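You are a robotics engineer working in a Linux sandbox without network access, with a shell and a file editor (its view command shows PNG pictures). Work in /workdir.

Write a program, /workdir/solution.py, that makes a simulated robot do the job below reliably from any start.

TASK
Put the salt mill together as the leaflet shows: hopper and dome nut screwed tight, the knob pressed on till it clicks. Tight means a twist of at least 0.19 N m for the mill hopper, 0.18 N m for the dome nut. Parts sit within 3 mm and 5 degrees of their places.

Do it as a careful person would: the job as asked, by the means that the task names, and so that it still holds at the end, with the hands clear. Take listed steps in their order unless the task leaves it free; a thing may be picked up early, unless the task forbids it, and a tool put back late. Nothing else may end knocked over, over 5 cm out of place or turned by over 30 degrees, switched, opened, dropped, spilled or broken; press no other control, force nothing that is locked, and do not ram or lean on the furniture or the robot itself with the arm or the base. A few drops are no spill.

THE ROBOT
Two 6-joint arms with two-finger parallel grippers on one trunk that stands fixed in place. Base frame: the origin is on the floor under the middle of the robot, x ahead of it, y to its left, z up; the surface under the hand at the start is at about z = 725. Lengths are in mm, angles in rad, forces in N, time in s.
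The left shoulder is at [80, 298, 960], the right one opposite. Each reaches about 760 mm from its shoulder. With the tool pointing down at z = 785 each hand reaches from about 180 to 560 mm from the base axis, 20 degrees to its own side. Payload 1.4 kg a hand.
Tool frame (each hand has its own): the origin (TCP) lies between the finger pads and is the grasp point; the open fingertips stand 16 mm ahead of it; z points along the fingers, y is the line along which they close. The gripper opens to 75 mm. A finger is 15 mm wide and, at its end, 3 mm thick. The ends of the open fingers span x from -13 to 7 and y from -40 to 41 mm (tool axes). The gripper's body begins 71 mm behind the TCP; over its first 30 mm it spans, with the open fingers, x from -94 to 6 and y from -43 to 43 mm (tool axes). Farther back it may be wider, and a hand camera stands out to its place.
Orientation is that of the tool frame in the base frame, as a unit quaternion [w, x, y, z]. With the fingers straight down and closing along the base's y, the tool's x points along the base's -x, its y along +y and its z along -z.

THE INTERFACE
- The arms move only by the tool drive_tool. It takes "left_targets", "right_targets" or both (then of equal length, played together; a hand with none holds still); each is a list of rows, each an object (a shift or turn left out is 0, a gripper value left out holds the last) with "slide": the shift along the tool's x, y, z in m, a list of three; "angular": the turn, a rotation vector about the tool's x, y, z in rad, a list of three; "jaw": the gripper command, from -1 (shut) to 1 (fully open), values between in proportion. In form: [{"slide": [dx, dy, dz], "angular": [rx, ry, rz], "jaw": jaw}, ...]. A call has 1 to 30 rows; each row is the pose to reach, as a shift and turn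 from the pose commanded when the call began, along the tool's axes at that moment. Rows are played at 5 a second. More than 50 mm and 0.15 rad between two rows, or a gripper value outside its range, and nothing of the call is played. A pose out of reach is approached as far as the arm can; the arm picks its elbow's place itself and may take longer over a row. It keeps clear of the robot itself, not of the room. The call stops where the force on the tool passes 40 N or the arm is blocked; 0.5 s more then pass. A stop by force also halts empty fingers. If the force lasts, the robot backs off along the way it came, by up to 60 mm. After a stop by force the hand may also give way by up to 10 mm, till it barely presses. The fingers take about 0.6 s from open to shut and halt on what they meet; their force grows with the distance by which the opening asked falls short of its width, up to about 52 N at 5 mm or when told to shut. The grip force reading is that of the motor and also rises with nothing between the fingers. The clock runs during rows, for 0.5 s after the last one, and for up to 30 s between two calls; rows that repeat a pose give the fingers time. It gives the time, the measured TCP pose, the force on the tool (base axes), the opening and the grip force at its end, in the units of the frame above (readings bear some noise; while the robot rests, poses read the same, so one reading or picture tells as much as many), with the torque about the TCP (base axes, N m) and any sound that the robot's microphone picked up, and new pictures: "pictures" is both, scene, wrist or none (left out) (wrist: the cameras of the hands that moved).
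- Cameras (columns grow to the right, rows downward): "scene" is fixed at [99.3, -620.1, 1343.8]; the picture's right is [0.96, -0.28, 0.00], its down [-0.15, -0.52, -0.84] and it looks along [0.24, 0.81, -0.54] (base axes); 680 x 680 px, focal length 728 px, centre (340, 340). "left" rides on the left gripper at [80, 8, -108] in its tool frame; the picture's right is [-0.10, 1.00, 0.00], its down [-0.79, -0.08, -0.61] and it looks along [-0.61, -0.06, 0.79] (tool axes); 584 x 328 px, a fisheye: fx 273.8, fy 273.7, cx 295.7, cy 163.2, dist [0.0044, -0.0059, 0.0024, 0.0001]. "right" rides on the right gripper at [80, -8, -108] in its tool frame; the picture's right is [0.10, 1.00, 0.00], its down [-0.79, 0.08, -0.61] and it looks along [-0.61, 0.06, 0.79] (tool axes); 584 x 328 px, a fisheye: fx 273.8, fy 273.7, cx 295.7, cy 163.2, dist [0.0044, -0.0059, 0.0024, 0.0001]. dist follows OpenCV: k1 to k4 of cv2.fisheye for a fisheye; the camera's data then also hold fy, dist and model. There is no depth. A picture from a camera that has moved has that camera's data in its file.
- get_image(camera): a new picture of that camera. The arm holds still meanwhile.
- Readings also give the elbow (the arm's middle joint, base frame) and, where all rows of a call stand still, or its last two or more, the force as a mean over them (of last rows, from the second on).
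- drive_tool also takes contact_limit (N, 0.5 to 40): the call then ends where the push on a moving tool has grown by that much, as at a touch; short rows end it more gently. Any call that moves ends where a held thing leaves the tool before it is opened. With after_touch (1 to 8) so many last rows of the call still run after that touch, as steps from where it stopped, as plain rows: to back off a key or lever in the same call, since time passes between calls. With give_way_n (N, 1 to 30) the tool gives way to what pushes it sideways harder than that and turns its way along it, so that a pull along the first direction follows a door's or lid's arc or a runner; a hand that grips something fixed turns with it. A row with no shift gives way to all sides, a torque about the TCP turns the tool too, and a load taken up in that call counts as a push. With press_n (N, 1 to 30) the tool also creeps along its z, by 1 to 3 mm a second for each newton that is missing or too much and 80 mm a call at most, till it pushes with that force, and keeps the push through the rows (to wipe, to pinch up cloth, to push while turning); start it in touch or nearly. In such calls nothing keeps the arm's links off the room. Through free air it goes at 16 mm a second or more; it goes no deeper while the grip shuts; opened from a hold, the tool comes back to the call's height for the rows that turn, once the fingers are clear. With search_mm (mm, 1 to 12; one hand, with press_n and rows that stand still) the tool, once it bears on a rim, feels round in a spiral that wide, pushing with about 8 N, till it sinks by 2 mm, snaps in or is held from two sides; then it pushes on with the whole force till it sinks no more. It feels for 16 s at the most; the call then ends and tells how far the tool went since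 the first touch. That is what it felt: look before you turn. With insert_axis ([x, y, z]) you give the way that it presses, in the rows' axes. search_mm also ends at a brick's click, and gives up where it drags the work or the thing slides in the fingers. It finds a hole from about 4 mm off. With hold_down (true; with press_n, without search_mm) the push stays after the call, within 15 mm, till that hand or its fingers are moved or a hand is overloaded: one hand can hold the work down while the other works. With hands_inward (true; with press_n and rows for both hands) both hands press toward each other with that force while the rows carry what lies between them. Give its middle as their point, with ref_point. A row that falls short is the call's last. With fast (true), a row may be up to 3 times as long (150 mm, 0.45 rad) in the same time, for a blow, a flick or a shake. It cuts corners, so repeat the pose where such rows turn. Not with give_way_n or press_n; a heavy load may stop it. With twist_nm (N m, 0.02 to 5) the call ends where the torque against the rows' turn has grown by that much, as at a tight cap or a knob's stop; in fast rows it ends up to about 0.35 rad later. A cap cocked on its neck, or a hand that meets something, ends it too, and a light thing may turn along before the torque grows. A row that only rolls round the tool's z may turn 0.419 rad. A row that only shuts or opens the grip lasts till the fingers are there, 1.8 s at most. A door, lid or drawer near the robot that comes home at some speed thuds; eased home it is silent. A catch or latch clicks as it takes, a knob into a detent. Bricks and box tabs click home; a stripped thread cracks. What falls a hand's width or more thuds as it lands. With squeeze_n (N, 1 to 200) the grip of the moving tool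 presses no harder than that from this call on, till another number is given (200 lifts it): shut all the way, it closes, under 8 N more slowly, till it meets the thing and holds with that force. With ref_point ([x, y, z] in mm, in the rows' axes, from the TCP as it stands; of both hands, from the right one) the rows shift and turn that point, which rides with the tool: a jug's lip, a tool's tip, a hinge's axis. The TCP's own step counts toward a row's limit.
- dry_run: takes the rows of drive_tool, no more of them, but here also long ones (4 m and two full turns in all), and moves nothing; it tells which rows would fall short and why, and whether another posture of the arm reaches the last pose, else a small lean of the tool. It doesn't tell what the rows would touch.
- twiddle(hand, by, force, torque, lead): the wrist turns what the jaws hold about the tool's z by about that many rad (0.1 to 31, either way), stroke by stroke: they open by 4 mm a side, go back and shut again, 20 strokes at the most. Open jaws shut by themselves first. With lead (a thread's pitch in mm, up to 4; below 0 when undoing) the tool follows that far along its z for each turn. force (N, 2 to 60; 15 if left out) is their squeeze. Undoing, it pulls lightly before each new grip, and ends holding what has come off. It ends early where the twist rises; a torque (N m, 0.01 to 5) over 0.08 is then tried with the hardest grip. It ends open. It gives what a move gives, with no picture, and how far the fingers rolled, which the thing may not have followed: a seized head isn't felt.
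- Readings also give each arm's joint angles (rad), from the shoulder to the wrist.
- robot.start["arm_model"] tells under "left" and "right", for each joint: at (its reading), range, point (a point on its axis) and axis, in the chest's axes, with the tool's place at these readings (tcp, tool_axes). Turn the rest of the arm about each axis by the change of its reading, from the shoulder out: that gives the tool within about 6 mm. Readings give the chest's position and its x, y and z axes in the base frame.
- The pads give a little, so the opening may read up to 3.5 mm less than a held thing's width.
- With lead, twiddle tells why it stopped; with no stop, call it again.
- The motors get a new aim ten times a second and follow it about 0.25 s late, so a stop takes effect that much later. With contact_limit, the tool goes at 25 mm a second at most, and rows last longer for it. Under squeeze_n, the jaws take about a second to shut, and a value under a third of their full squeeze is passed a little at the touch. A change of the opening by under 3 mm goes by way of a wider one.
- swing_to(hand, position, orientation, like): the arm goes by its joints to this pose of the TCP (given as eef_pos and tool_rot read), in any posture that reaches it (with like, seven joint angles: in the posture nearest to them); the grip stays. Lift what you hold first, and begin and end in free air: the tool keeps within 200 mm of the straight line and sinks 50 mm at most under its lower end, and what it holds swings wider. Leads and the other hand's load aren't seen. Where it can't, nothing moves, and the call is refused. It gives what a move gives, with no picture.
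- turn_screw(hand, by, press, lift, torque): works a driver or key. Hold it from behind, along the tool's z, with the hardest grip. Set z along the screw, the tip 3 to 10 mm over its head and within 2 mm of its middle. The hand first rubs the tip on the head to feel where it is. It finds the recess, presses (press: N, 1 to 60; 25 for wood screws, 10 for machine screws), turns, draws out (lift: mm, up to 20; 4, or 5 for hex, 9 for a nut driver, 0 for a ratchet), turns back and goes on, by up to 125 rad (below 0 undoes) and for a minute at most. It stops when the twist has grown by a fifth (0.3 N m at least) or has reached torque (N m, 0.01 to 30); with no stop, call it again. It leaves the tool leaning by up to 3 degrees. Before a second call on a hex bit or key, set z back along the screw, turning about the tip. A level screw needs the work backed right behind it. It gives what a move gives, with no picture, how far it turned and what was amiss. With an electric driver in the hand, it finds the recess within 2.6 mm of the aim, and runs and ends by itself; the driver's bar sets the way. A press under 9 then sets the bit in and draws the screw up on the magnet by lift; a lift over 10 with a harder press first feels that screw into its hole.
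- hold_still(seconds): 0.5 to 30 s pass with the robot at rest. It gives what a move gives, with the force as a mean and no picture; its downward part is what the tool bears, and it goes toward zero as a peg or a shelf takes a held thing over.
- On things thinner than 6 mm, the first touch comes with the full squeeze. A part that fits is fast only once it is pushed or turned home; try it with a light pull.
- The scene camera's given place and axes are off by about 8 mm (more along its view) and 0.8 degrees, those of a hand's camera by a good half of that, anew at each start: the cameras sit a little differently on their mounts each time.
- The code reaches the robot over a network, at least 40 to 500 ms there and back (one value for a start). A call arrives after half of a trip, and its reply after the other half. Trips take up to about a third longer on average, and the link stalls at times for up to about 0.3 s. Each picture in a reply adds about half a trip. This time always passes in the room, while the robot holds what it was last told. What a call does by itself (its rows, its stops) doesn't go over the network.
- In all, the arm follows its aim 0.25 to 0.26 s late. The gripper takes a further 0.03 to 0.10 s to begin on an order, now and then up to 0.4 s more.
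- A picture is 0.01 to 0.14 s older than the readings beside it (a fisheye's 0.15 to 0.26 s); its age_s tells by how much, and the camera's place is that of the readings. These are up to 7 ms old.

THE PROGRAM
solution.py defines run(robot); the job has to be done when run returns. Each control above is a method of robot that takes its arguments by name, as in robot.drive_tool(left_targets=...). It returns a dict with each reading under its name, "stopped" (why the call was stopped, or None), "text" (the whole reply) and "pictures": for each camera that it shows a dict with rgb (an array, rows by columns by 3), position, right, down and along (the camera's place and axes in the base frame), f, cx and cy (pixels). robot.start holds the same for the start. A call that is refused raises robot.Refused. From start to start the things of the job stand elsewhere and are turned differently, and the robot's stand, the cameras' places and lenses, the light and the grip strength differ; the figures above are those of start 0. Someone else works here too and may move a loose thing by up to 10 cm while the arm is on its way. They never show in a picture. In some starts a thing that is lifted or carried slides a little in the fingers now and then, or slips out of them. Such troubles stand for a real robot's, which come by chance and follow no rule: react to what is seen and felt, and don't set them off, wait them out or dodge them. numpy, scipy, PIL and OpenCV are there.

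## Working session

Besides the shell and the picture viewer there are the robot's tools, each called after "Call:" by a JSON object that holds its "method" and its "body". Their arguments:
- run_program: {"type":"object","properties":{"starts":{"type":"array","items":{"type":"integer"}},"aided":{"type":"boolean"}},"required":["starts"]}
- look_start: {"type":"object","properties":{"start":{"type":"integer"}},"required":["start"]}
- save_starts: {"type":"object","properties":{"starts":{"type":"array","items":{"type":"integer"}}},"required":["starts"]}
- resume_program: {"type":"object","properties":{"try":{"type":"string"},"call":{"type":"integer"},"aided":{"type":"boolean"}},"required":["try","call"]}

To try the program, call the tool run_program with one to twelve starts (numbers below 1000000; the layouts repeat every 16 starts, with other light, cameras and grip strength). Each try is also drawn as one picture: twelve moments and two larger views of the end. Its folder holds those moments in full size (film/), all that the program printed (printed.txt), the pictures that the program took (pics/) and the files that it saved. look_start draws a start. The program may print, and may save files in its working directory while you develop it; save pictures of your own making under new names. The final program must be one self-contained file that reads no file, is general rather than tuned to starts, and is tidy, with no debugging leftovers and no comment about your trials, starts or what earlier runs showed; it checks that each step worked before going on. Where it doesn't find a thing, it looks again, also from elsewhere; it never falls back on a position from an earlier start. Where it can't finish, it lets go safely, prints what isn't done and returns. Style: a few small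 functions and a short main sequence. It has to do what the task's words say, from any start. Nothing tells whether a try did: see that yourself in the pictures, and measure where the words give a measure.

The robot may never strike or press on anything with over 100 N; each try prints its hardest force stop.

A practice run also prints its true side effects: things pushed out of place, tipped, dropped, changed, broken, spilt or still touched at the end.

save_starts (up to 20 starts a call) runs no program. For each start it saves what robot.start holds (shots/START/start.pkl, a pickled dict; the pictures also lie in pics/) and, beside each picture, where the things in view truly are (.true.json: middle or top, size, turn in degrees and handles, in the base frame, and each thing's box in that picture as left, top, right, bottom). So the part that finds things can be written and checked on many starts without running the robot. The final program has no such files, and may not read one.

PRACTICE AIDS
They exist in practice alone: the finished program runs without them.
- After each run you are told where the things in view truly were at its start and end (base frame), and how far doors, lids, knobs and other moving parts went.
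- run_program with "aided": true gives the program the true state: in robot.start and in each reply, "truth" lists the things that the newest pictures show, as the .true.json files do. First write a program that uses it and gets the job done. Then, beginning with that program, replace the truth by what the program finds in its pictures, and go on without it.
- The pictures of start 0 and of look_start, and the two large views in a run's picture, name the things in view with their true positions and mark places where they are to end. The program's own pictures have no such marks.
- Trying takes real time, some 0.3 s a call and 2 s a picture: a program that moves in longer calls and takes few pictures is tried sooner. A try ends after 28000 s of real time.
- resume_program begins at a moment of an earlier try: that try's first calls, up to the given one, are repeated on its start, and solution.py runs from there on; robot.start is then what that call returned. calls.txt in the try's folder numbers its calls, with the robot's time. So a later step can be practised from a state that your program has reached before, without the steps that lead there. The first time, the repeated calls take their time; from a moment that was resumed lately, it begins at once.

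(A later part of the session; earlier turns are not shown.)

```bash
cd /workdir && cat src/f_bench.py src/i_main.py dev/full.py
```

```text
# ---------------------------------------------------------------- the bench: where things are, and ways between them

# What stands around the work, from the foot of the mill's base: leaflet, shelf, bottles and the neighbouring tables.
SURROUNDINGS = Shape(Hull([(x, y, z) for x, z in ((86, 0), (170, 212), (280, 0)) for y in (-265, 245)]),
                     box((105, 600), (-310, 900), (278, 700)), box((-117, 280), (303, 470), (0, 208)),
                     box((-190, 280), (370, 900), (0, 60)), box((-260, 400), (-800, -288), (-50, 16)),
                     box((-200, 400), (-800, -335), (0, 62)))
TRUNK = Shape(box((-150, 162), (-400, 400), (0, 845)), *[box((-50, 150), (y - 85, y + 85), (0, 1000)) for y in (-300, 300)])
TABLE_LOW, TABLE_HIGH = np.array([-235, -280]), np.array([85, 300])
YAWS = {"base": range(-24, 25, 4), "drawer": range(0, 360, 6), "crank": range(0, 360, 5), "spindle rest": range(0, 90, 6)}
FIRST_LOOKS = ((330, 260, 990, -45, 20, 15), (340, 150, 985, 20, 35, 0), (330, 30, 975, 0, 12, 10),
               (320, 60, 1040, -25, 30, 10), (330, 170, 965, -5, -5, 0))
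CLOSER_LOOKS = ((-170, 170, 900, 0, 0, 0), (-180, 30, 890, -15, 5, 10), (-70, 60, 910, -35, 25, 0),
                (-120, 120, 880, 25, 40, -10), (-50, 190, 920, -10, 22, 15), (-110, 180, 900, -70, 15, 0))

# Balls (x, y, z, radius) that fill a finger and the rest of the hand, in the tool's frame.
FINGER_BALLS = np.array([(x, r, z, r) for z, r, xs in ((14.5, 1.7, (5.5, -2)), (6, 3, (4, -8)), (-4, 4, (3, -6, -15)),
                         (-18, 6, (1, -12, -25)), (-35, 9.5, (-2, -20, -40)), (-50, 13, (-6, -30, -55, -80))) for x in xs])
HAND_BALLS = np.array([(x, y, -75, 20) for x in (-14, -44, -74) for y in (-27, 0, 27)] + [(-88, 0, -94, 20)]
                      + [(-44, 0, z, 33) for z in (-110, -140, -170)] + [(x, 0, -123, 11) for x in (5, 30, 55)]
                      + [(90, y, -120, 19) for y in (-9, 9)])
LINK_BALLS = [(3, (x, 0, z), 37) for x, z in ((-80, 74), (-50, 74), (-60, 35), (0, 0))] + [
    (2, (-60, 0, z), 40) for z in (50, 100, 150, 200)] + [(2, (0, 0, 0), 55)]


def mirrored(side, x, y, z, yaw, pitch, roll, origin=(0, 0)):
    """A pose given for the left hand, for either hand."""
    sign = -SIGN[side]
    return tool((origin[0] + x, origin[1] + sign * y, z), sign * yaw, pitch, sign * roll)


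def balls_of(frames, opening):
    """An arm as balls, the fingers' first."""
    hand = np.vstack([(FINGER_BALLS + [0, opening / 2, 0, 0]) * [1, sign, 1, 1] for sign in (-1, 1)] + [HAND_BALLS])
    return np.vstack([np.c_[apply(frames[6], hand[:, :3]), hand[:, 3]]]
                     + [np.r_[apply(frames[link], centre), radius] for link, centre, radius in LINK_BALLS])


def clearest(views, shape, pose):
    points = apply(pose, shape.inside)
    return sorted(views, key=lambda view: -view.sees(points).mean() / np.linalg.norm(view.pose[:3, 3] - pose[:3, 3]))[:6]


class Bench:
    """What the robot knows of the table, and its ways of looking and moving there."""

    def __init__(self, robot):
        self.arms = {side: Arm(robot, side) for side in SIGN}
        self.arms["left"].other, self.arms["right"].other = self.arms["right"], self.arms["left"]
        self.poses, self.room = {}, [(TRUNK, np.eye(4))]
        self.sight, self.origin, self.built = None, None, {"base": np.eye(4)}
        self.mishaps, self.chance = 0, np.random.default_rng(0)

    def things(self, *but):
        return [(SHAPES[name], pose) for name, pose in self.poses.items() if name not in but]

    def holder(self, name):
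        return next((arm for arm in self.arms.values() if arm.held == name), None)

    def clearance(self, arm, poses, opening, things, theirs=None, load=None):
        """The room that the arm has at each pose of the hand."""
        postures = [arm.frames(np.clip(arm.joints_at(pose), LOWEST - 0.1, HIGHEST + 0.1)) for pose in poses]
        balls = np.array([balls_of(frames, opening) for frames in postures])
        room = distance_to(things + self.room, balls[..., :3], 80)
        body = slice(2 * len(FINGER_BALLS), None)
        room[:, body] = np.minimum(room[:, body], balls[:, body, 2] - TABLE)
        if theirs is not None:
            room = np.minimum(room, (cdist(balls[..., :3].reshape(-1, 3), theirs[:, :3]) - theirs[:, 3] - 10).min(1).reshape(room.shape))
        room = (room - balls[..., 3]).min(1)
        if load is not None:
            carried = np.array([apply(frames[6], load) for frames in postures])
            room = np.minimum(room, distance_to(things + self.room, carried, 40).min(1) - 2)
        return room

    def way_to(self, arm, goal, opening):
        """The clearest of several ways up, over and down."""
        load = apply(arm.grip, SHAPES[arm.held].inside) if arm.held else None
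        start, ways = arm.pose, []
        theirs = balls_of(arm.other.frames(arm.other.joints), arm.other.opening)
        for rise, pull in product((0, 40, 90, 150), (0, 90, -50)):
            top = max(start[2, 3], goal[2, 3]) + rise
            corners = [start] + [moved(pose, (-pull, 0, top - pose[2, 3])) for pose in (start, goal)] + [goal]
            for way in [corners] + [[start, goal]] * (rise == pull == 0):
                poses = [pose for a, b in zip(way, way[1:]) for pose in between(a, b, 28)]
                room = self.clearance(arm, poses, opening, self.things(), theirs, load)
                strain = sum(max(0, -slack(arm.joints_at(pose))) for pose in poses)
                ways.append(((np.maximum(28 - room, 0) ** 2).sum() + 3 * len(poses) + 600 * strain, room, poses))
        _, room, poses = min(ways, key=lambda way: way[0])
        if room.min() < min(-3, room[0] - 3):
            raise Trouble("no free way")
        return [start] + poses

    def travel(self, arm, goal, opening=None):
        """Moves the hand to goal, clear of all things."""
        for _ in range(2):
            way = self.way_to(arm, goal, max(opening or 0, arm.opening))
            arm.follow(way[1:-1] + between(*way[-2:], 10), opening, rest=2)
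            if np.linalg.norm((arm.pose - goal)[:3, 3]) < 35:
                before = arm.readings_at(way[-2])
                return arm.learn_friction(before, np.sign(arm.q - before) * (np.abs(arm.q - before) > 0.012))
        raise Trouble(f"the {arm.side} hand does not get there")

    def park(self, arm):
        goal = mirrored(arm.side, 300, 350, 1020, 0, 10, 0)
        if np.linalg.norm(goal - arm.pose) > 40:
            self.travel(arm, goal)

    def look(self, arm):
        view = self.sight.locate(arm.picture())
        arm.errors, arm.play = self.sight.errors[arm.side], view.play
        return view

    def pictures_from(self, looks, origin=(0, 0)):
        """Pictures from both hands; after trouble their places shift a little."""
        views, origin = [], np.add(origin, bool(self.mishaps) * self.chance.uniform(-22, 22, 2))
        for arm in [arm for arm in self.arms.values() if not arm.held]:
            self.park(arm.other)
            for look in looks:
                poses = [moved(mirrored(arm.side, *look, origin), rise * UP) for rise in range(0, 121, 30)]
                self.travel(arm, poses[self.clearance(arm, poses, 75, self.things()).clip(max=20).argmax()], 75)
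                views.append(arm.picture())
        return views

    def calibrate(self, views):
        self.sight = Sight(views)
        for arm in self.arms.values():
            arm.errors = self.sight.errors[arm.side]

    def level(self, views):
        """Corrects the robot's stand so that the things found have their feet on the table."""
        feet = np.array([pose[:3, 3] for name, pose in self.poses.items() if name != "spindle"])
        middle = feet.mean(0)
        slope = np.linalg.lstsq(feet[:, :2] - middle[:2], feet[:, 2] - middle[2], rcond=None)[0]
        change = frame((*middle[:2], TABLE), rot([-slope[1], slope[0], 0])) @ frame(-middle)
        self.poses = {name: upright(apply(change, pose[:3, 3]), heading(pose)) for name, pose in self.poses.items()}
        self.sight.points = apply(change, self.sight.points)
        for item in views + list(self.arms.values()):
            item.stand = change @ item.stand
        for view in views:
            view.place(self.sight.errors[view.side])

    def find_base(self, views):
        self.calibrate(views)
        if not self.find("base", Plan(views, (300, -200), (720, 300))):
            raise Trouble("the base was not found")
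        self.level(views)

    def survey(self):
        """Calibrates both arms by sight, and finds the base and then all other things."""
        self.poses, self.room = {}, self.room[:1]
        views = self.pictures_from(FIRST_LOOKS)
        self.find_base(views)
        self.origin = self.poses["base"][:2, 3]
        self.room.append((SURROUNDINGS, frame((*self.origin, TABLE))))
        views += self.pictures_from(CLOSER_LOOKS, self.origin)
        self.find_base(views)
        self.find_loose(views)
        self.level(views)

    def find_loose(self, views):
        self.poses = {name: pose for name, pose in self.poses.items() if name in self.built or pose[2, 3] > TABLE + 40}
        plan = Plan(views, self.origin + TABLE_LOW, self.origin + TABLE_HIGH)
        for name in SHAPES:
            if name not in self.poses and not self.holder(name):
                self.find(name, plan)

    def search(self):
        """Looks over the table again, for the mill and the loose things."""
        views = [self.sight.locate(view) for view in self.pictures_from(CLOSER_LOOKS, self.origin)]
        if not self.measure(["base"], clearest(views, SHAPES["base"], self.poses["base"]), least=0.3):
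            self.poses = {"base": self.poses["base"]}
            self.find("base", Plan(views, self.poses["base"][:2, 3] - 130, self.poses["base"][:2, 3] + 130))
        self.set_mill(self.poses["base"])
        self.find_loose(views)

    def set_mill(self, base):
        """Notes that the base, with all that is built on it, stands on the table there."""
        base = upright((*base[:2, 3], TABLE), heading(base))
        self.poses.update({name: base @ pose for name, pose in self.built.items()})

    def find(self, name, plan):
        """Seeks a thing in a plan of the table, by its edges and its colour."""
        shape, others, found = SHAPES[name], self.things(name), []
        if name == "spindle":
            candidates = [(0.5, moved(pose, 6 * UP)) for other, pose in self.poses.items() if other == "spindle rest"]
        else:
            candidates = [(score, pose) for score, pose in plan.candidates(shape, [upright((0, 0, 0), yaw) for yaw in np.radians(YAWS.get(name, [0]))], 24)
                          if distance_to(others, apply(pose, shape.inside), -99).min() > 0]
        for score, pose in candidates[:6]:
            if found and max(merit for merit, _ in found) > 0.6 and score < 0.6 * candidates[0][0]:
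                break
            views = clearest(plan.views, shape, pose)
            motion, quality = fit([(shape, pose)], views, np.r_[2, 2, 2, 0, 0, 0.04 * (name in YAWS)], others, pose[:3, 3])
            found.append((quality + score / 2 - plan.discolour(shape, motion @ pose, views), motion @ pose))
        score, pose = max(found, key=lambda pair: pair[0], default=(0, None))
        if score > 0.45:
            self.poses[name] = pose
        return score > 0.45

    def measure(self, names, views, shift=3.0, height=1.2, lean=0.0, spin=0.05, along=(), least=0.2):
        """Corrects the pose of things, as one body, from views; things named in along go with them. Tells if they are there."""
        spread = np.r_[shift, shift, height, lean, lean, spin * (names[0] in YAWS)]
        motion, quality = fit([(SHAPES[name], self.poses[name]) for name in names], views, spread,
                              self.things(*names) + self.loads(), self.poses[names[0]][:3, 3])
        self.note("measure", names, views, motion, quality)
        if quality > least:
            self.poses.update({name: motion @ self.poses[name] for name in {*names, *along}})
        return quality > least

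    def loads(self):
        """The parts that are held, and the hands that hold them."""
        return [thing for arm in self.arms.values() if arm.held
                for thing in [(SHAPES[arm.held], arm.part)] + hand_shapes(arm.pose, arm.opening + 2)]

    def measure_grip(self, arm, views, lean=0.03):
        """Corrects the pose of the held part in the hand, allowing for a slip if it fits badly; tells if it is there."""
        hand, fits, shiny = views[0].hand, [], arm.held == "spindle"
        for slip, spread in [(0, [1.5, 0.7, 1.5, 0.008, lean, 0.06])] + [(slip, [3, 0.7, 3, 0.02, 0.09, 0.06]) for slip in (0, -7, -14, 7)]:
            start = moved(hand @ arm.squared(), slip * UP)
            spread = np.array(spread) * [1, 0.4 if shiny else 1, 1, 0.4 if shiny else 1, 1, arm.held in YAWS]
            motion, quality = fit([(SHAPES[arm.held], start)], views, spread, self.things() + self.loads()[1:],
                                  apply(hand, (0, 0, 10)), turn(2, np.radians(tool_angles(hand)[0])))
            fits.append((quality - 0.04 * bool(fits) - abs(slip) / 700, motion @ start))
            if quality > 0.6:
                break
        quality, pose = max(fits, key=lambda pair: pair[0])
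        self.note("grip", [arm.held], views, pose @ inverse(hand @ arm.grip), quality)
        if quality > 0.15:
            arm.grip = inverse(hand) @ pose
        if quality > 0.55 and not shiny:
            arm.middle += 0.25 * (apply(arm.grip, arm.hold.point)[1] - arm.middle)
        return quality > 0.15


# ---------------------------------------------------------------- the job

TRIES = 4
STEPS = (
    ("find the parts", Assembly.survey),
    ("put the drawer in", Assembly.insert_drawer),
    ("push the drawer home", Assembly.shut_drawer),
    ("draw the base within reach", Assembly.draw_near),
    ("put the burr ring in", lambda job: job.stack("burr ring")),
    ("put the spindle in", Assembly.insert_spindle),
    ("put the hopper on", lambda job: job.stack("hopper")),
    ("screw the hopper tight", Assembly.screw_hopper),
    ("put the lid on", lambda job: job.stack("lid")),
    ("put the collar on", lambda job: job.stack("collar")),
    ("put the crank on", lambda job: job.stack("crank", range(-30, 121, 15), (24, -24))),
    ("put the dome nut on", lambda job: job.stack("dome nut")),
    ("screw the dome nut tight", Assembly.screw_nut),
    ("press the knob on", Assembly.press_knob),
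    ("point the crank as the leaflet shows", Assembly.aim_crank),
    ("see that the drawer has stayed home", Assembly.shut_drawer),
)


def attempt(robot, job, label, step):
    """Tries a step; after trouble it frees the hands, looks the table over and tries again. Tells if it was done."""
    for count in range(TRIES):
        try:
            job.mishaps = count
            if count and step is not Assembly.survey:
                job.free_hands()
                job.search()
            step(job)
            return True
        except (Trouble, robot.Refused) as trouble:
            print(f"Trying to {label}: {trouble}")
    return False


def withdraw(robot, job):
    """Puts down what is held and takes both hands away from the work."""
    try:
        if any(arm.held for arm in job.arms.values()):
            job.free_hands()
        for arm in job.arms.values():
            job.park(arm)
    except (Trouble, robot.Refused) as trouble:
        print(f"Taking the hands away: {trouble}")


def run(robot):
    job, to_do = Assembly(robot), list(STEPS)
    while to_do and attempt(robot, job, *to_do[0]):
        to_do.pop(0)
    withdraw(robot, job)
    print("Not done: " + "; ".join(label for label, _ in to_do) if to_do else "The mill is put together.")
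_print=print
def print(*a,**k):
    if 'file' not in k and str(a[0]).startswith(('Trying','Taking','Not done')): say('TROUBLE',*a)
    _print(*a,**k)
def main(robot):
    b,k=restore(robot)
    for i in range(k,len(STEPS)):
        ok=attempt(robot,b,*STEPS[i])
        if i==0:
            for n,p in b.poses.items(): say(n,p[:3,3],'%.0f'%np.degrees(heading(p)),tr(n))
        if not ok: print('Not done: '+STEPS[i][0]); break
        checkpoint(b,STEPS[i][0],i+1)
    else: print('ALL DONE')
    withdraw(robot,b)
```

```bash
cd /workdir && cat src/g_hands.py; sed -n 1,140p src/c_shapes.py
```

```text
# ---------------------------------------------------------------- picking up and putting down

Grip = namedtuple("Grip", "point width opening lift yaws pitches")
ANY, PITCHES = range(0, 360, 15), (20, 27, 34, 41)

# How far down the fingertips reach on each part, its width there, the opening to come with, the hand's way up and its headings.
GRIPS = {
    "base": Grip((0, 0, 72), 47.4, 68, 30, ANY, PITCHES),
    "drawer": Grip((-16, 0, 22), 56, 75, 40, (0, 180), PITCHES[:2]),
    "burr ring": Grip((0, 0, 10.5), 35.4, 55, 32, ANY, PITCHES),
    "spindle": Grip((0, 0, 50), 12, 36, 35, ANY, PITCHES),
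    "hopper": Grip((0, 0, 32), 57.4, 75, 40, ANY, PITCHES),
    "lid": Grip((0, 0, 11), 26, 46, 32, ANY, PITCHES),
    "collar": Grip((0, 0, 1.2), 33.2, 53, 30, ANY, PITCHES[:3]),
    "crank": Grip((0, 0, 1.2), 24.4, 44, 35, (-25, -12, 0, 12, 25, 170, 180, 190), PITCHES[:3]),
    "dome nut": Grip((0, 0, 1.5), 26.2, 46, 35, ANY, PITCHES[:3]),
    "knob": Grip((0, 0, 11), 29.6, 50, 40, ANY, PITCHES),
}
# Other grips, which serve only to turn a part or to set it aside.
SPARE_GRIPS = {
    "drawer": [Grip((36.5, 0, 22), 5, 26, 35, (90, 270), PITCHES[:2]), Grip((-42, 0, 32), 6, 26, 30, (90, 270), PITCHES[:2])],
    "crank": [Grip((45, 0, 0.5), 12, 30, 35, (0, 180), PITCHES[:2]), Grip((70, 0, 8), 6.4, 26, 30, ANY[::2], PITCHES[:2])],
}
Choice = namedtuple("Choice", "cost arm grip grasp goal")
NO_CHOICE = Choice(50, None, None, None, None)
SURROUND = Shape(ring(0, 100, 0, 100))


def grasp_of(grip, yaw, pitch):
    """The hand's pose in the part's frame."""
    return tool(grip.point + 5.5 * np.sin(np.radians(pitch)) * UP, yaw, pitch) @ frame(-FINGERTIP)


def grips(arm, grip):
    return max(-4.5, 1 - grip.width) < arm.opening - grip.width < 2


def spun(pose, yaws):
    return [pose @ upright((0, 0, 0), yaw) for yaw in np.radians(yaws)]


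class Hands(Bench):
    """Picks parts up and puts them down."""

    def awkwardness(self, arm, name, grip, hand, rise, known):
        """The cost of having the hand at a pose and rise mm above it; over 50 it cannot be done. Chance varies it after trouble."""
        key = (arm.side, rise, *np.round(hand[:3], 1).ravel() + 0.0)
        if key not in known:
            poses = [hand, moved(hand, rise * UP)]
            joints = [arm.joints_at(pose) for pose in poses]
            free = min(map(slack, joints))
            room = self.clearance(arm, poses, grip.opening, self.things(name)).min() if free > 0 else 0
            known[key] = 99 if room < 2 else ((max(0, 16 - room) / 5) ** 2 + (max(0, 0.3 - free) / 0.15) ** 2 + (joints[0][5] / 1.3) ** 2
                                              + ((tool_angles(hand)[1] - 18) / 20) ** 2 + self.mishaps * self.chance.random())
        return known[key]

    def choose(self, name, start, goals, hover=30, known=None, sweep=(0,), spare=()):
        """The best arm and grasp for bringing a part from start to one of the goals."""
        known, best = {} if known is None else known, NO_CHOICE
        for arm, grip in product(self.arms.values(), [GRIPS[name], *spare]):
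            for grasp in [grasp_of(grip, yaw, pitch) for yaw, pitch in product(grip.yaws, grip.pitches)]:
                cost = self.awkwardness(arm, name, grip, start @ grasp, grip.lift, known) + 2 * (grip in spare)
                for goal in goals if cost < best.cost else ():
                    total = cost + max(self.awkwardness(arm, name, grip, moved(pose, 14 * UP) @ grasp, hover - 14, known)
                                       for pose in spun(goal, sweep))
                    if total < best.cost:
                        best = Choice(total, arm, grip, grasp, goal)
        return best

    def free_spots(self, name, here, keep_free):
        """Free poses on the table for a part, in groups by place; roomy places near here come first."""
        shape, things, groups = SHAPES[name], self.things(name) + self.room + list(keep_free), []
        low, high = self.origin + TABLE_LOW + (20, 10), self.origin + TABLE_HIGH
        room_at = lambda points: np.minimum(distance_to(things, points, 150), np.minimum(points[:, :2] - low, high - points[:, :2]).min(1) + 12)
        spots = np.array(list(product(np.arange(low[0], high[0], 12), np.arange(low[1], high[1], 12), [TABLE])))
        room = room_at(spots + 4 * UP)
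        merit = np.minimum(room, 40 + shape.half[:2].max()) - 0.05 * np.linalg.norm(spots - here[:3, 3], axis=1)
        while len(groups) < 7 and merit.max() > 0:
            spot = spots[merit.argmax()]
            poses = [pose @ frame(-shape.middle * [1, 1, 0]) for pose in spun(frame(spot), range(0, 360, 30))]
            groups.append([pose for pose in poses if room_at(apply(pose, shape.inside)).min() > 14])
            merit[np.linalg.norm(spots - spot, axis=1) < 45] = 0
        return groups

    def pick(self, name, choice):
        """Looks at a part from above and grips it."""
        arm, grip = choice.arm, choice.grip
        if arm is None:
            raise Trouble(f"the {name} is out of reach")
        self.park(arm.other)
        if self.poses[name][2, 3] < TABLE + 12:
            self.poses[name][2, 3] = TABLE + 6 * (name == "spindle")
        self.travel(arm, moved(self.poses[name] @ choice.grasp, grip.lift * UP), grip.opening)
        if not self.measure([name], [self.look(arm)], least=0.28):
            if name not in self.built:
                del self.poses[name]
            raise Trouble(f"the {name} is not where it was seen")
        hand = self.poses[name] @ choice.grasp
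        arm.go(moved(hand, 6 * UP), 12)
        arm.go(hand, 4)
        arm.settle(hand, FINGERTIP, 1.2, 1.2, tries=6)
        arm.jaws(0, squeeze_n=200)
        if not grips(arm, grip):
            arm.jaws(grip.opening)
            arm.rise(grip.lift)
            raise Trouble(f"the fingers missed the {name}")
        arm.held, arm.hold, arm.grip = name, grip, inverse(arm.pose) @ self.poses.pop(name)
        arm.grip = arm.squared()
        self.measure_grip(arm, [self.look(arm)], lean=0.005)

    def ease(self, arm, opening):
        """Takes the push off the hand, then opens it."""
        arm.drive([arm.q + arm.sag + np.clip(arm.aim - arm.q - arm.sag, -FRICTION / 2, FRICTION / 2)])
        arm.jaws(opening)

    def let_go(self, arm, rise=30):
        name = arm.held
        self.poses[name], arm.held = arm.part, None
        self.ease(arm, min(75, arm.opening + 16))
        arm.rise(rise)
        return name

    def put_down(self, arm, goal):
        """Stands the held part on the table."""
        self.travel(arm, moved(goal, 22 * UP) @ inverse(arm.grip))
        arm.go(moved(goal, -1.5 * UP) @ inverse(arm.grip), 6)
        name = self.let_go(arm, arm.hold.lift)
        self.poses[name] = upright((*self.poses[name][:2, 3], TABLE), heading(self.poses[name]) * (name in YAWS))
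        self.measure([name], [self.look(arm)])

    def way_aside(self, name, keep_free, then=(), sweep=(0,)):
        """The best choice for moving a part to a free place; with then, to one from which it can be brought to such a goal."""
        known, options = {}, [(999, NO_CHOICE)]
        for goals in self.free_spots(name, self.poses[name], keep_free):
            for goal in goals:
                choice = self.choose(name, self.poses[name], [goal], known=known, spare=SPARE_GRIPS.get(name, ()))
                if choice.arm:
                    options.append((choice.cost + (self.choose(name, goal, then, 30, known, sweep).cost if then else 0), choice))
            if min(cost for cost, _ in options) < 5:
                break
        return min(options, key=lambda option: option[0])[1]

    def make_room(self, name, keep_free):
        """Sets aside the nearest loose neighbour of a part that cannot be gripped."""
        away = lambda other: np.linalg.norm((self.poses[other] - self.poses[name])[:2, 3])
        zone = [*keep_free, (SURROUND, self.poses[name])]
        for other in sorted(set(self.poses) - {name, "spindle", "spindle rest", *self.built}, key=away)[:3]:
            choice = self.way_aside(other, zone)
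            if choice.arm and away(other) < 130:
                return self.move(other, choice)

    def move(self, name, choice):
        self.pick(name, choice)
        choice.arm.rise(25)
        self.put_down(choice.arm, choice.goal)

    def set_aside(self, name, keep_free, then=(), sweep=(0,)):
        choice = self.way_aside(name, keep_free, then, sweep)
        if not choice.arm:
            self.make_room(name, keep_free)
            choice = self.way_aside(name, keep_free, then, sweep)
        self.move(name, choice)

    def clear(self, zone, but):
        """Sets aside the parts that stand in a zone."""
        for name in self.standing_in(zone, but):
            self.set_aside(name, zone)

    def standing_in(self, zone, but):
        return [name for name, pose in self.poses.items()
                if name not in but and distance_to(zone, apply(pose, SHAPES[name].inside)).min() < 0]

    def handiest(self, arm, goals, hover=30):
        """The goal that the held part can best be brought to."""
        return min(goals, key=lambda goal: self.awkwardness(arm, arm.held, arm.hold, moved(goal, 14 * UP) @ inverse(arm.grip), hover - 14, {}))

    def fetch(self, name, goals, hover, keep_free=(), sweep=(0,)):
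        """Picks a part up so that it can be brought to one of the goals; returns the arm and that goal."""
        if self.holder(name):
            return self.holder(name), self.handiest(self.holder(name), goals, hover)
        if name not in self.poses:
            raise Trouble(f"the {name} was not found")
        choice = self.choose(name, self.poses[name], goals, hover, sweep=sweep)
        for bearable in (20, 30, 49):
            if choice.cost > bearable:
                if name == "spindle":
                    self.make_room(name, keep_free)
                else:
                    self.set_aside(name, keep_free, [moved(goal, (hover - 30) * UP) for goal in goals], sweep)
                choice = self.choose(name, self.poses[name], goals, hover, sweep=sweep)
        self.pick(name, choice)
        choice.arm.rise(25, 6)
        return choice.arm, choice.goal


# ---------------------------------------------------------------- shapes

def pairs(curve):
    return np.stack([curve[:-1], curve[1:]], 1)


class Lathe:
    """A solid of revolution; its profile runs from the foot outward and up, as (radius, height)."""

    def __init__(self, profile, pose=np.eye(4), sharp=0.6):
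        self.profile, self.pose, self.sharp = np.array(profile, float), pose, sharp
        (_, low), (radius, high) = self.profile.min(0), self.profile.max(0)
        self.corners = apply(pose, list(product((-radius, radius), (-radius, radius), (low, high))))
        self.corner = np.array([0, low - 40])
        width, height = ((self.profile.max(0) + 40 - self.corner) * 4).astype(int)
        inside = np.zeros((height, width), np.uint8)
        cv2.fillPoly(inside, [np.round((self.profile - self.corner) * 4).astype(np.int32)], 1)
        self.field = (cv2.distanceTransform(1 - inside, cv2.DIST_L2, 5) - cv2.distanceTransform(inside, cv2.DIST_L2, 5)).T / 4

    def distance(self, points):
        local = apply(inverse(self.pose), points)
        cell = (np.stack([np.hypot(local[..., 0], local[..., 1]), local[..., 2]], -1) - self.corner) * 4 + 0.5
        near = np.clip(cell, 0, np.array(self.field.shape) - 1)
        return self.field[near[..., 0].astype(int), near[..., 1].astype(int)] + np.abs(cell - near).max(-1) / 4

    def edges(self, eye, step):
        """Short lines, as pairs of points, that show as edges from the eye: sharp rims and the outline."""
        eye, lines = apply(inverse(self.pose), eye), [np.zeros((0, 2, 3))]
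        spokes = lambda angle, at: np.stack(np.broadcast_arrays(at[0] * np.cos(angle), at[0] * np.sin(angle), at[1]), -1)
        grazing = lambda at, way: at[0] * way[1] + (eye[2] - at[1]) * way[0]
        bearing, away = np.arctan2(eye[1], eye[0]), np.hypot(*eye[:2]) + 1e-6
        ends = np.roll(self.profile, -1, 0)
        ways = unit(ends - self.profile)
        for start, end, way, before in zip(self.profile, ends, ways, np.roll(ways, 1, 0)):
            if start[0] > 0:
                angles = np.linspace(0, 2 * np.pi, int(6.3 * start[0] / step) + 6)
                facing = [away * np.cos(angles[1:] - angles[1] / 2) * w[1] > grazing(start, w) for w in (way, before)]
                lines.append(pairs(spokes(bearing + angles, start))[(facing[0] != facing[1]) | (way @ before < self.sharp)])
            if way[1] > 0.1:
                at = np.linspace(start, end, int(np.linalg.norm(end - start) / step) + 2).T
                side = grazing(at, way) / (away * way[1])
                if np.abs(side).max() < 1:
                    lines += [pairs(spokes(bearing + sign * np.arccos(side), at)) for sign in (-1, 1)]
        return apply(self.pose, np.vstack(lines))


class Hull:
    """A convex solid given by its corners."""

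    def __init__(self, corners):
        self.corners = np.array(corners, float)
        hull = ConvexHull(self.corners)
        self.planes = np.unique(hull.equations.round(6), axis=0)
        self.lines = {tuple(sorted(np.delete(corner, k))) for face, corner in enumerate(hull.simplices) for k in range(3)
                      if hull.equations[face, :3] @ hull.equations[hull.neighbors[face, k], :3] < 0.9}

    def distance(self, points):
        return (points @ self.planes[:, :3].T + self.planes[:, 3]).max(-1)

    def edges(self, eye, step):
        ends = [self.corners[list(line)] for line in self.lines]
        return np.vstack([pairs(np.linspace(a, b, int(np.linalg.norm(b - a) / step) + 2)) for a, b in ends])


def box(xs, ys, zs):
    return Hull(list(product(xs, ys, zs)))


def ring(inner, outer, low, high, pose=np.eye(4)):
    return Lathe([(inner, low), (outer, low), (outer, high), (inner, high)], pose)


def dome(radius, low, high):
    return [(radius * np.cos(a), low + (high - low) * np.sin(a)) for a in np.linspace(0, np.pi / 2, 7)[:-1]] + [(0, high)]


class Shape:
    """Several solids. tint is the log of red and of blue over green, compared with the table's."""

    def __init__(self, *solids, tint=None):
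        self.solids, self.tint = solids, tint
        corners = np.vstack([solid.corners for solid in solids])
        self.low, self.high = corners.min(0), corners.max(0)
        self.middle, self.half = (self.low + self.high) / 2, (self.high - self.low) / 2
        scattered = np.random.default_rng(0).uniform(self.low, self.high, (3000, 3))
        self.inside = scattered[self.distance(scattered, 1) < -0.5][:120]

    def distance(self, points, reach):
        nearest = (np.abs(points - self.middle) - self.half).max(-1)
        near = nearest < reach
        if near.any():
            nearest[near] = np.min([solid.distance(points[near]) for solid in self.solids], 0)
        return nearest


def distance_to(things, points, reach=1):
    """Distance of points from the nearest of things (pairs of shape and pose); it is exact within reach."""
    nearest = np.full(np.shape(points)[:-1], 999.0)
    for shape, pose in things:
        nearest = np.minimum(nearest, shape.distance(apply(inverse(pose), points), reach))
    return nearest


# Each part has its origin in the middle of its foot; the base's bay and the drawer's front face -x.
SHAPES = {
    "base": Shape(box((-57.2, 57.2), (-57.2, 57.2), (0, 11.3)), box((-44.6, 44.6), (29.4, 44.6), (11.3, 51)),
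                  box((-44.6, 44.6), (-44.6, -29.4), (11.3, 51)), box((35, 44.6), (-29.4, 29.4), (11.3, 51)),
                  box((-44.6, 44.6), (-44.6, 44.6), (51, 65.5)), box((-49.6, 49.6), (-49.6, 49.6), (65.5, 71.3)),
                  Lathe([(18.2, 71.3), (24, 71.3), (24, 80.4), (22.7, 81.7), (19.5, 81.7), (18.2, 80.4)], sharp=0.8)),
    "hopper": Shape(ring(25.1, 28.7, 0, 55), tint=(0.39, -0.35)),
    "drawer": Shape(box((-39, 39), (23, 28), (0, 36)), box((-39, 39), (-28, -23), (0, 36)), box((34, 39), (-23, 23), (0, 36)),
                    box((-39, 34), (-23, 23), (0, 4)), box((-45, -39), (-35, 35), (0, 42)),
                    Lathe([(0, 0), (2.5, 0), (2.5, 9), (8, 10), (8, 16), (5, 19), (0, 19)], frame((-45, 0, 21), turn(1, -np.pi / 2)))),
    "lid": Shape(Lathe([(6.8, 0), (24.3, 0), (24.3, 5), (28.8, 5), (28.8, 9), (13, 9), (13, 23.5), (6.8, 23.5)]), tint=(-0.26, 0.35)),
    "burr ring": Shape(ring(12.4, 17.7, 0, 19.5), tint=(-0.18, 0.24)),
    "collar": Shape(ring(5, 16.6, 0, 9), tint=(0.66, 0.32)),
    "crank": Shape(ring(4.4, 12.2, 0, 10), box((11, 77.5), (-6, 6), (0, 5)), ring(0, 3.2, 5, 20, frame((70, 0, 0))), tint=(-0.21, 0.39)),
    "spindle rest": Shape(box((-30, 30), (-30, 30), (0, 15.5)), tint=(-0.08, 0.05)),
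    "spindle": Shape(Lathe([(0, 0), (2.5, 0), (2.5, 10), (11.5, 10), (6, 26), (6, 87.5), (4.4, 87.5), (4.4, 108.5), (2.9, 108.8), (2.9, 120.6), (0, 120.6)])),
    "dome nut": Shape(Lathe([(0, 0), (13.1, 0)] + dome(13.1, 10, 20)), tint=(0.02, -0.45)),
    "knob": Shape(Lathe([(0, 0), (10.6, 0), (13, 9), (14.5, 17)] + dome(14.8, 22, 34)), tint=(-0.07, 0.0)),
}
FINGER = [(x, y, z) for z, xs, ys in ((16, (-3, 7), (0, 2)), (-55, (-70, 7), (0, 26))) for x in xs for y in ys]
FINGERS = {sign: Shape(Hull(np.array(FINGER) * [1, sign, 1])) for sign in (-1, 1)}
PALM = Shape(box((-94, 7), (-70, 70), (-110, -52)), box((-75, -13), (-31, 31), (-195, -110)))


def hand_shapes(pose, opening):
    return [(PALM, pose)] + [(FINGERS[sign], pose @ frame((0, sign * opening / 2, 0))) for sign in (-1, 1)]


# ---------------------------------------------------------------- fitting shapes to pictures

SIGHT_LINE = np.r_[1.2, 2.2, np.arange(3.5, 40, 2.5), np.arange(42, 150, 5)][:, None, None]


def edges_of(shape, pose, eye, step):
    return apply(pose, np.vstack([solid.edges(apply(inverse(pose), eye), step) for solid in shape.solids])).transpose(1, 0, 2)
```

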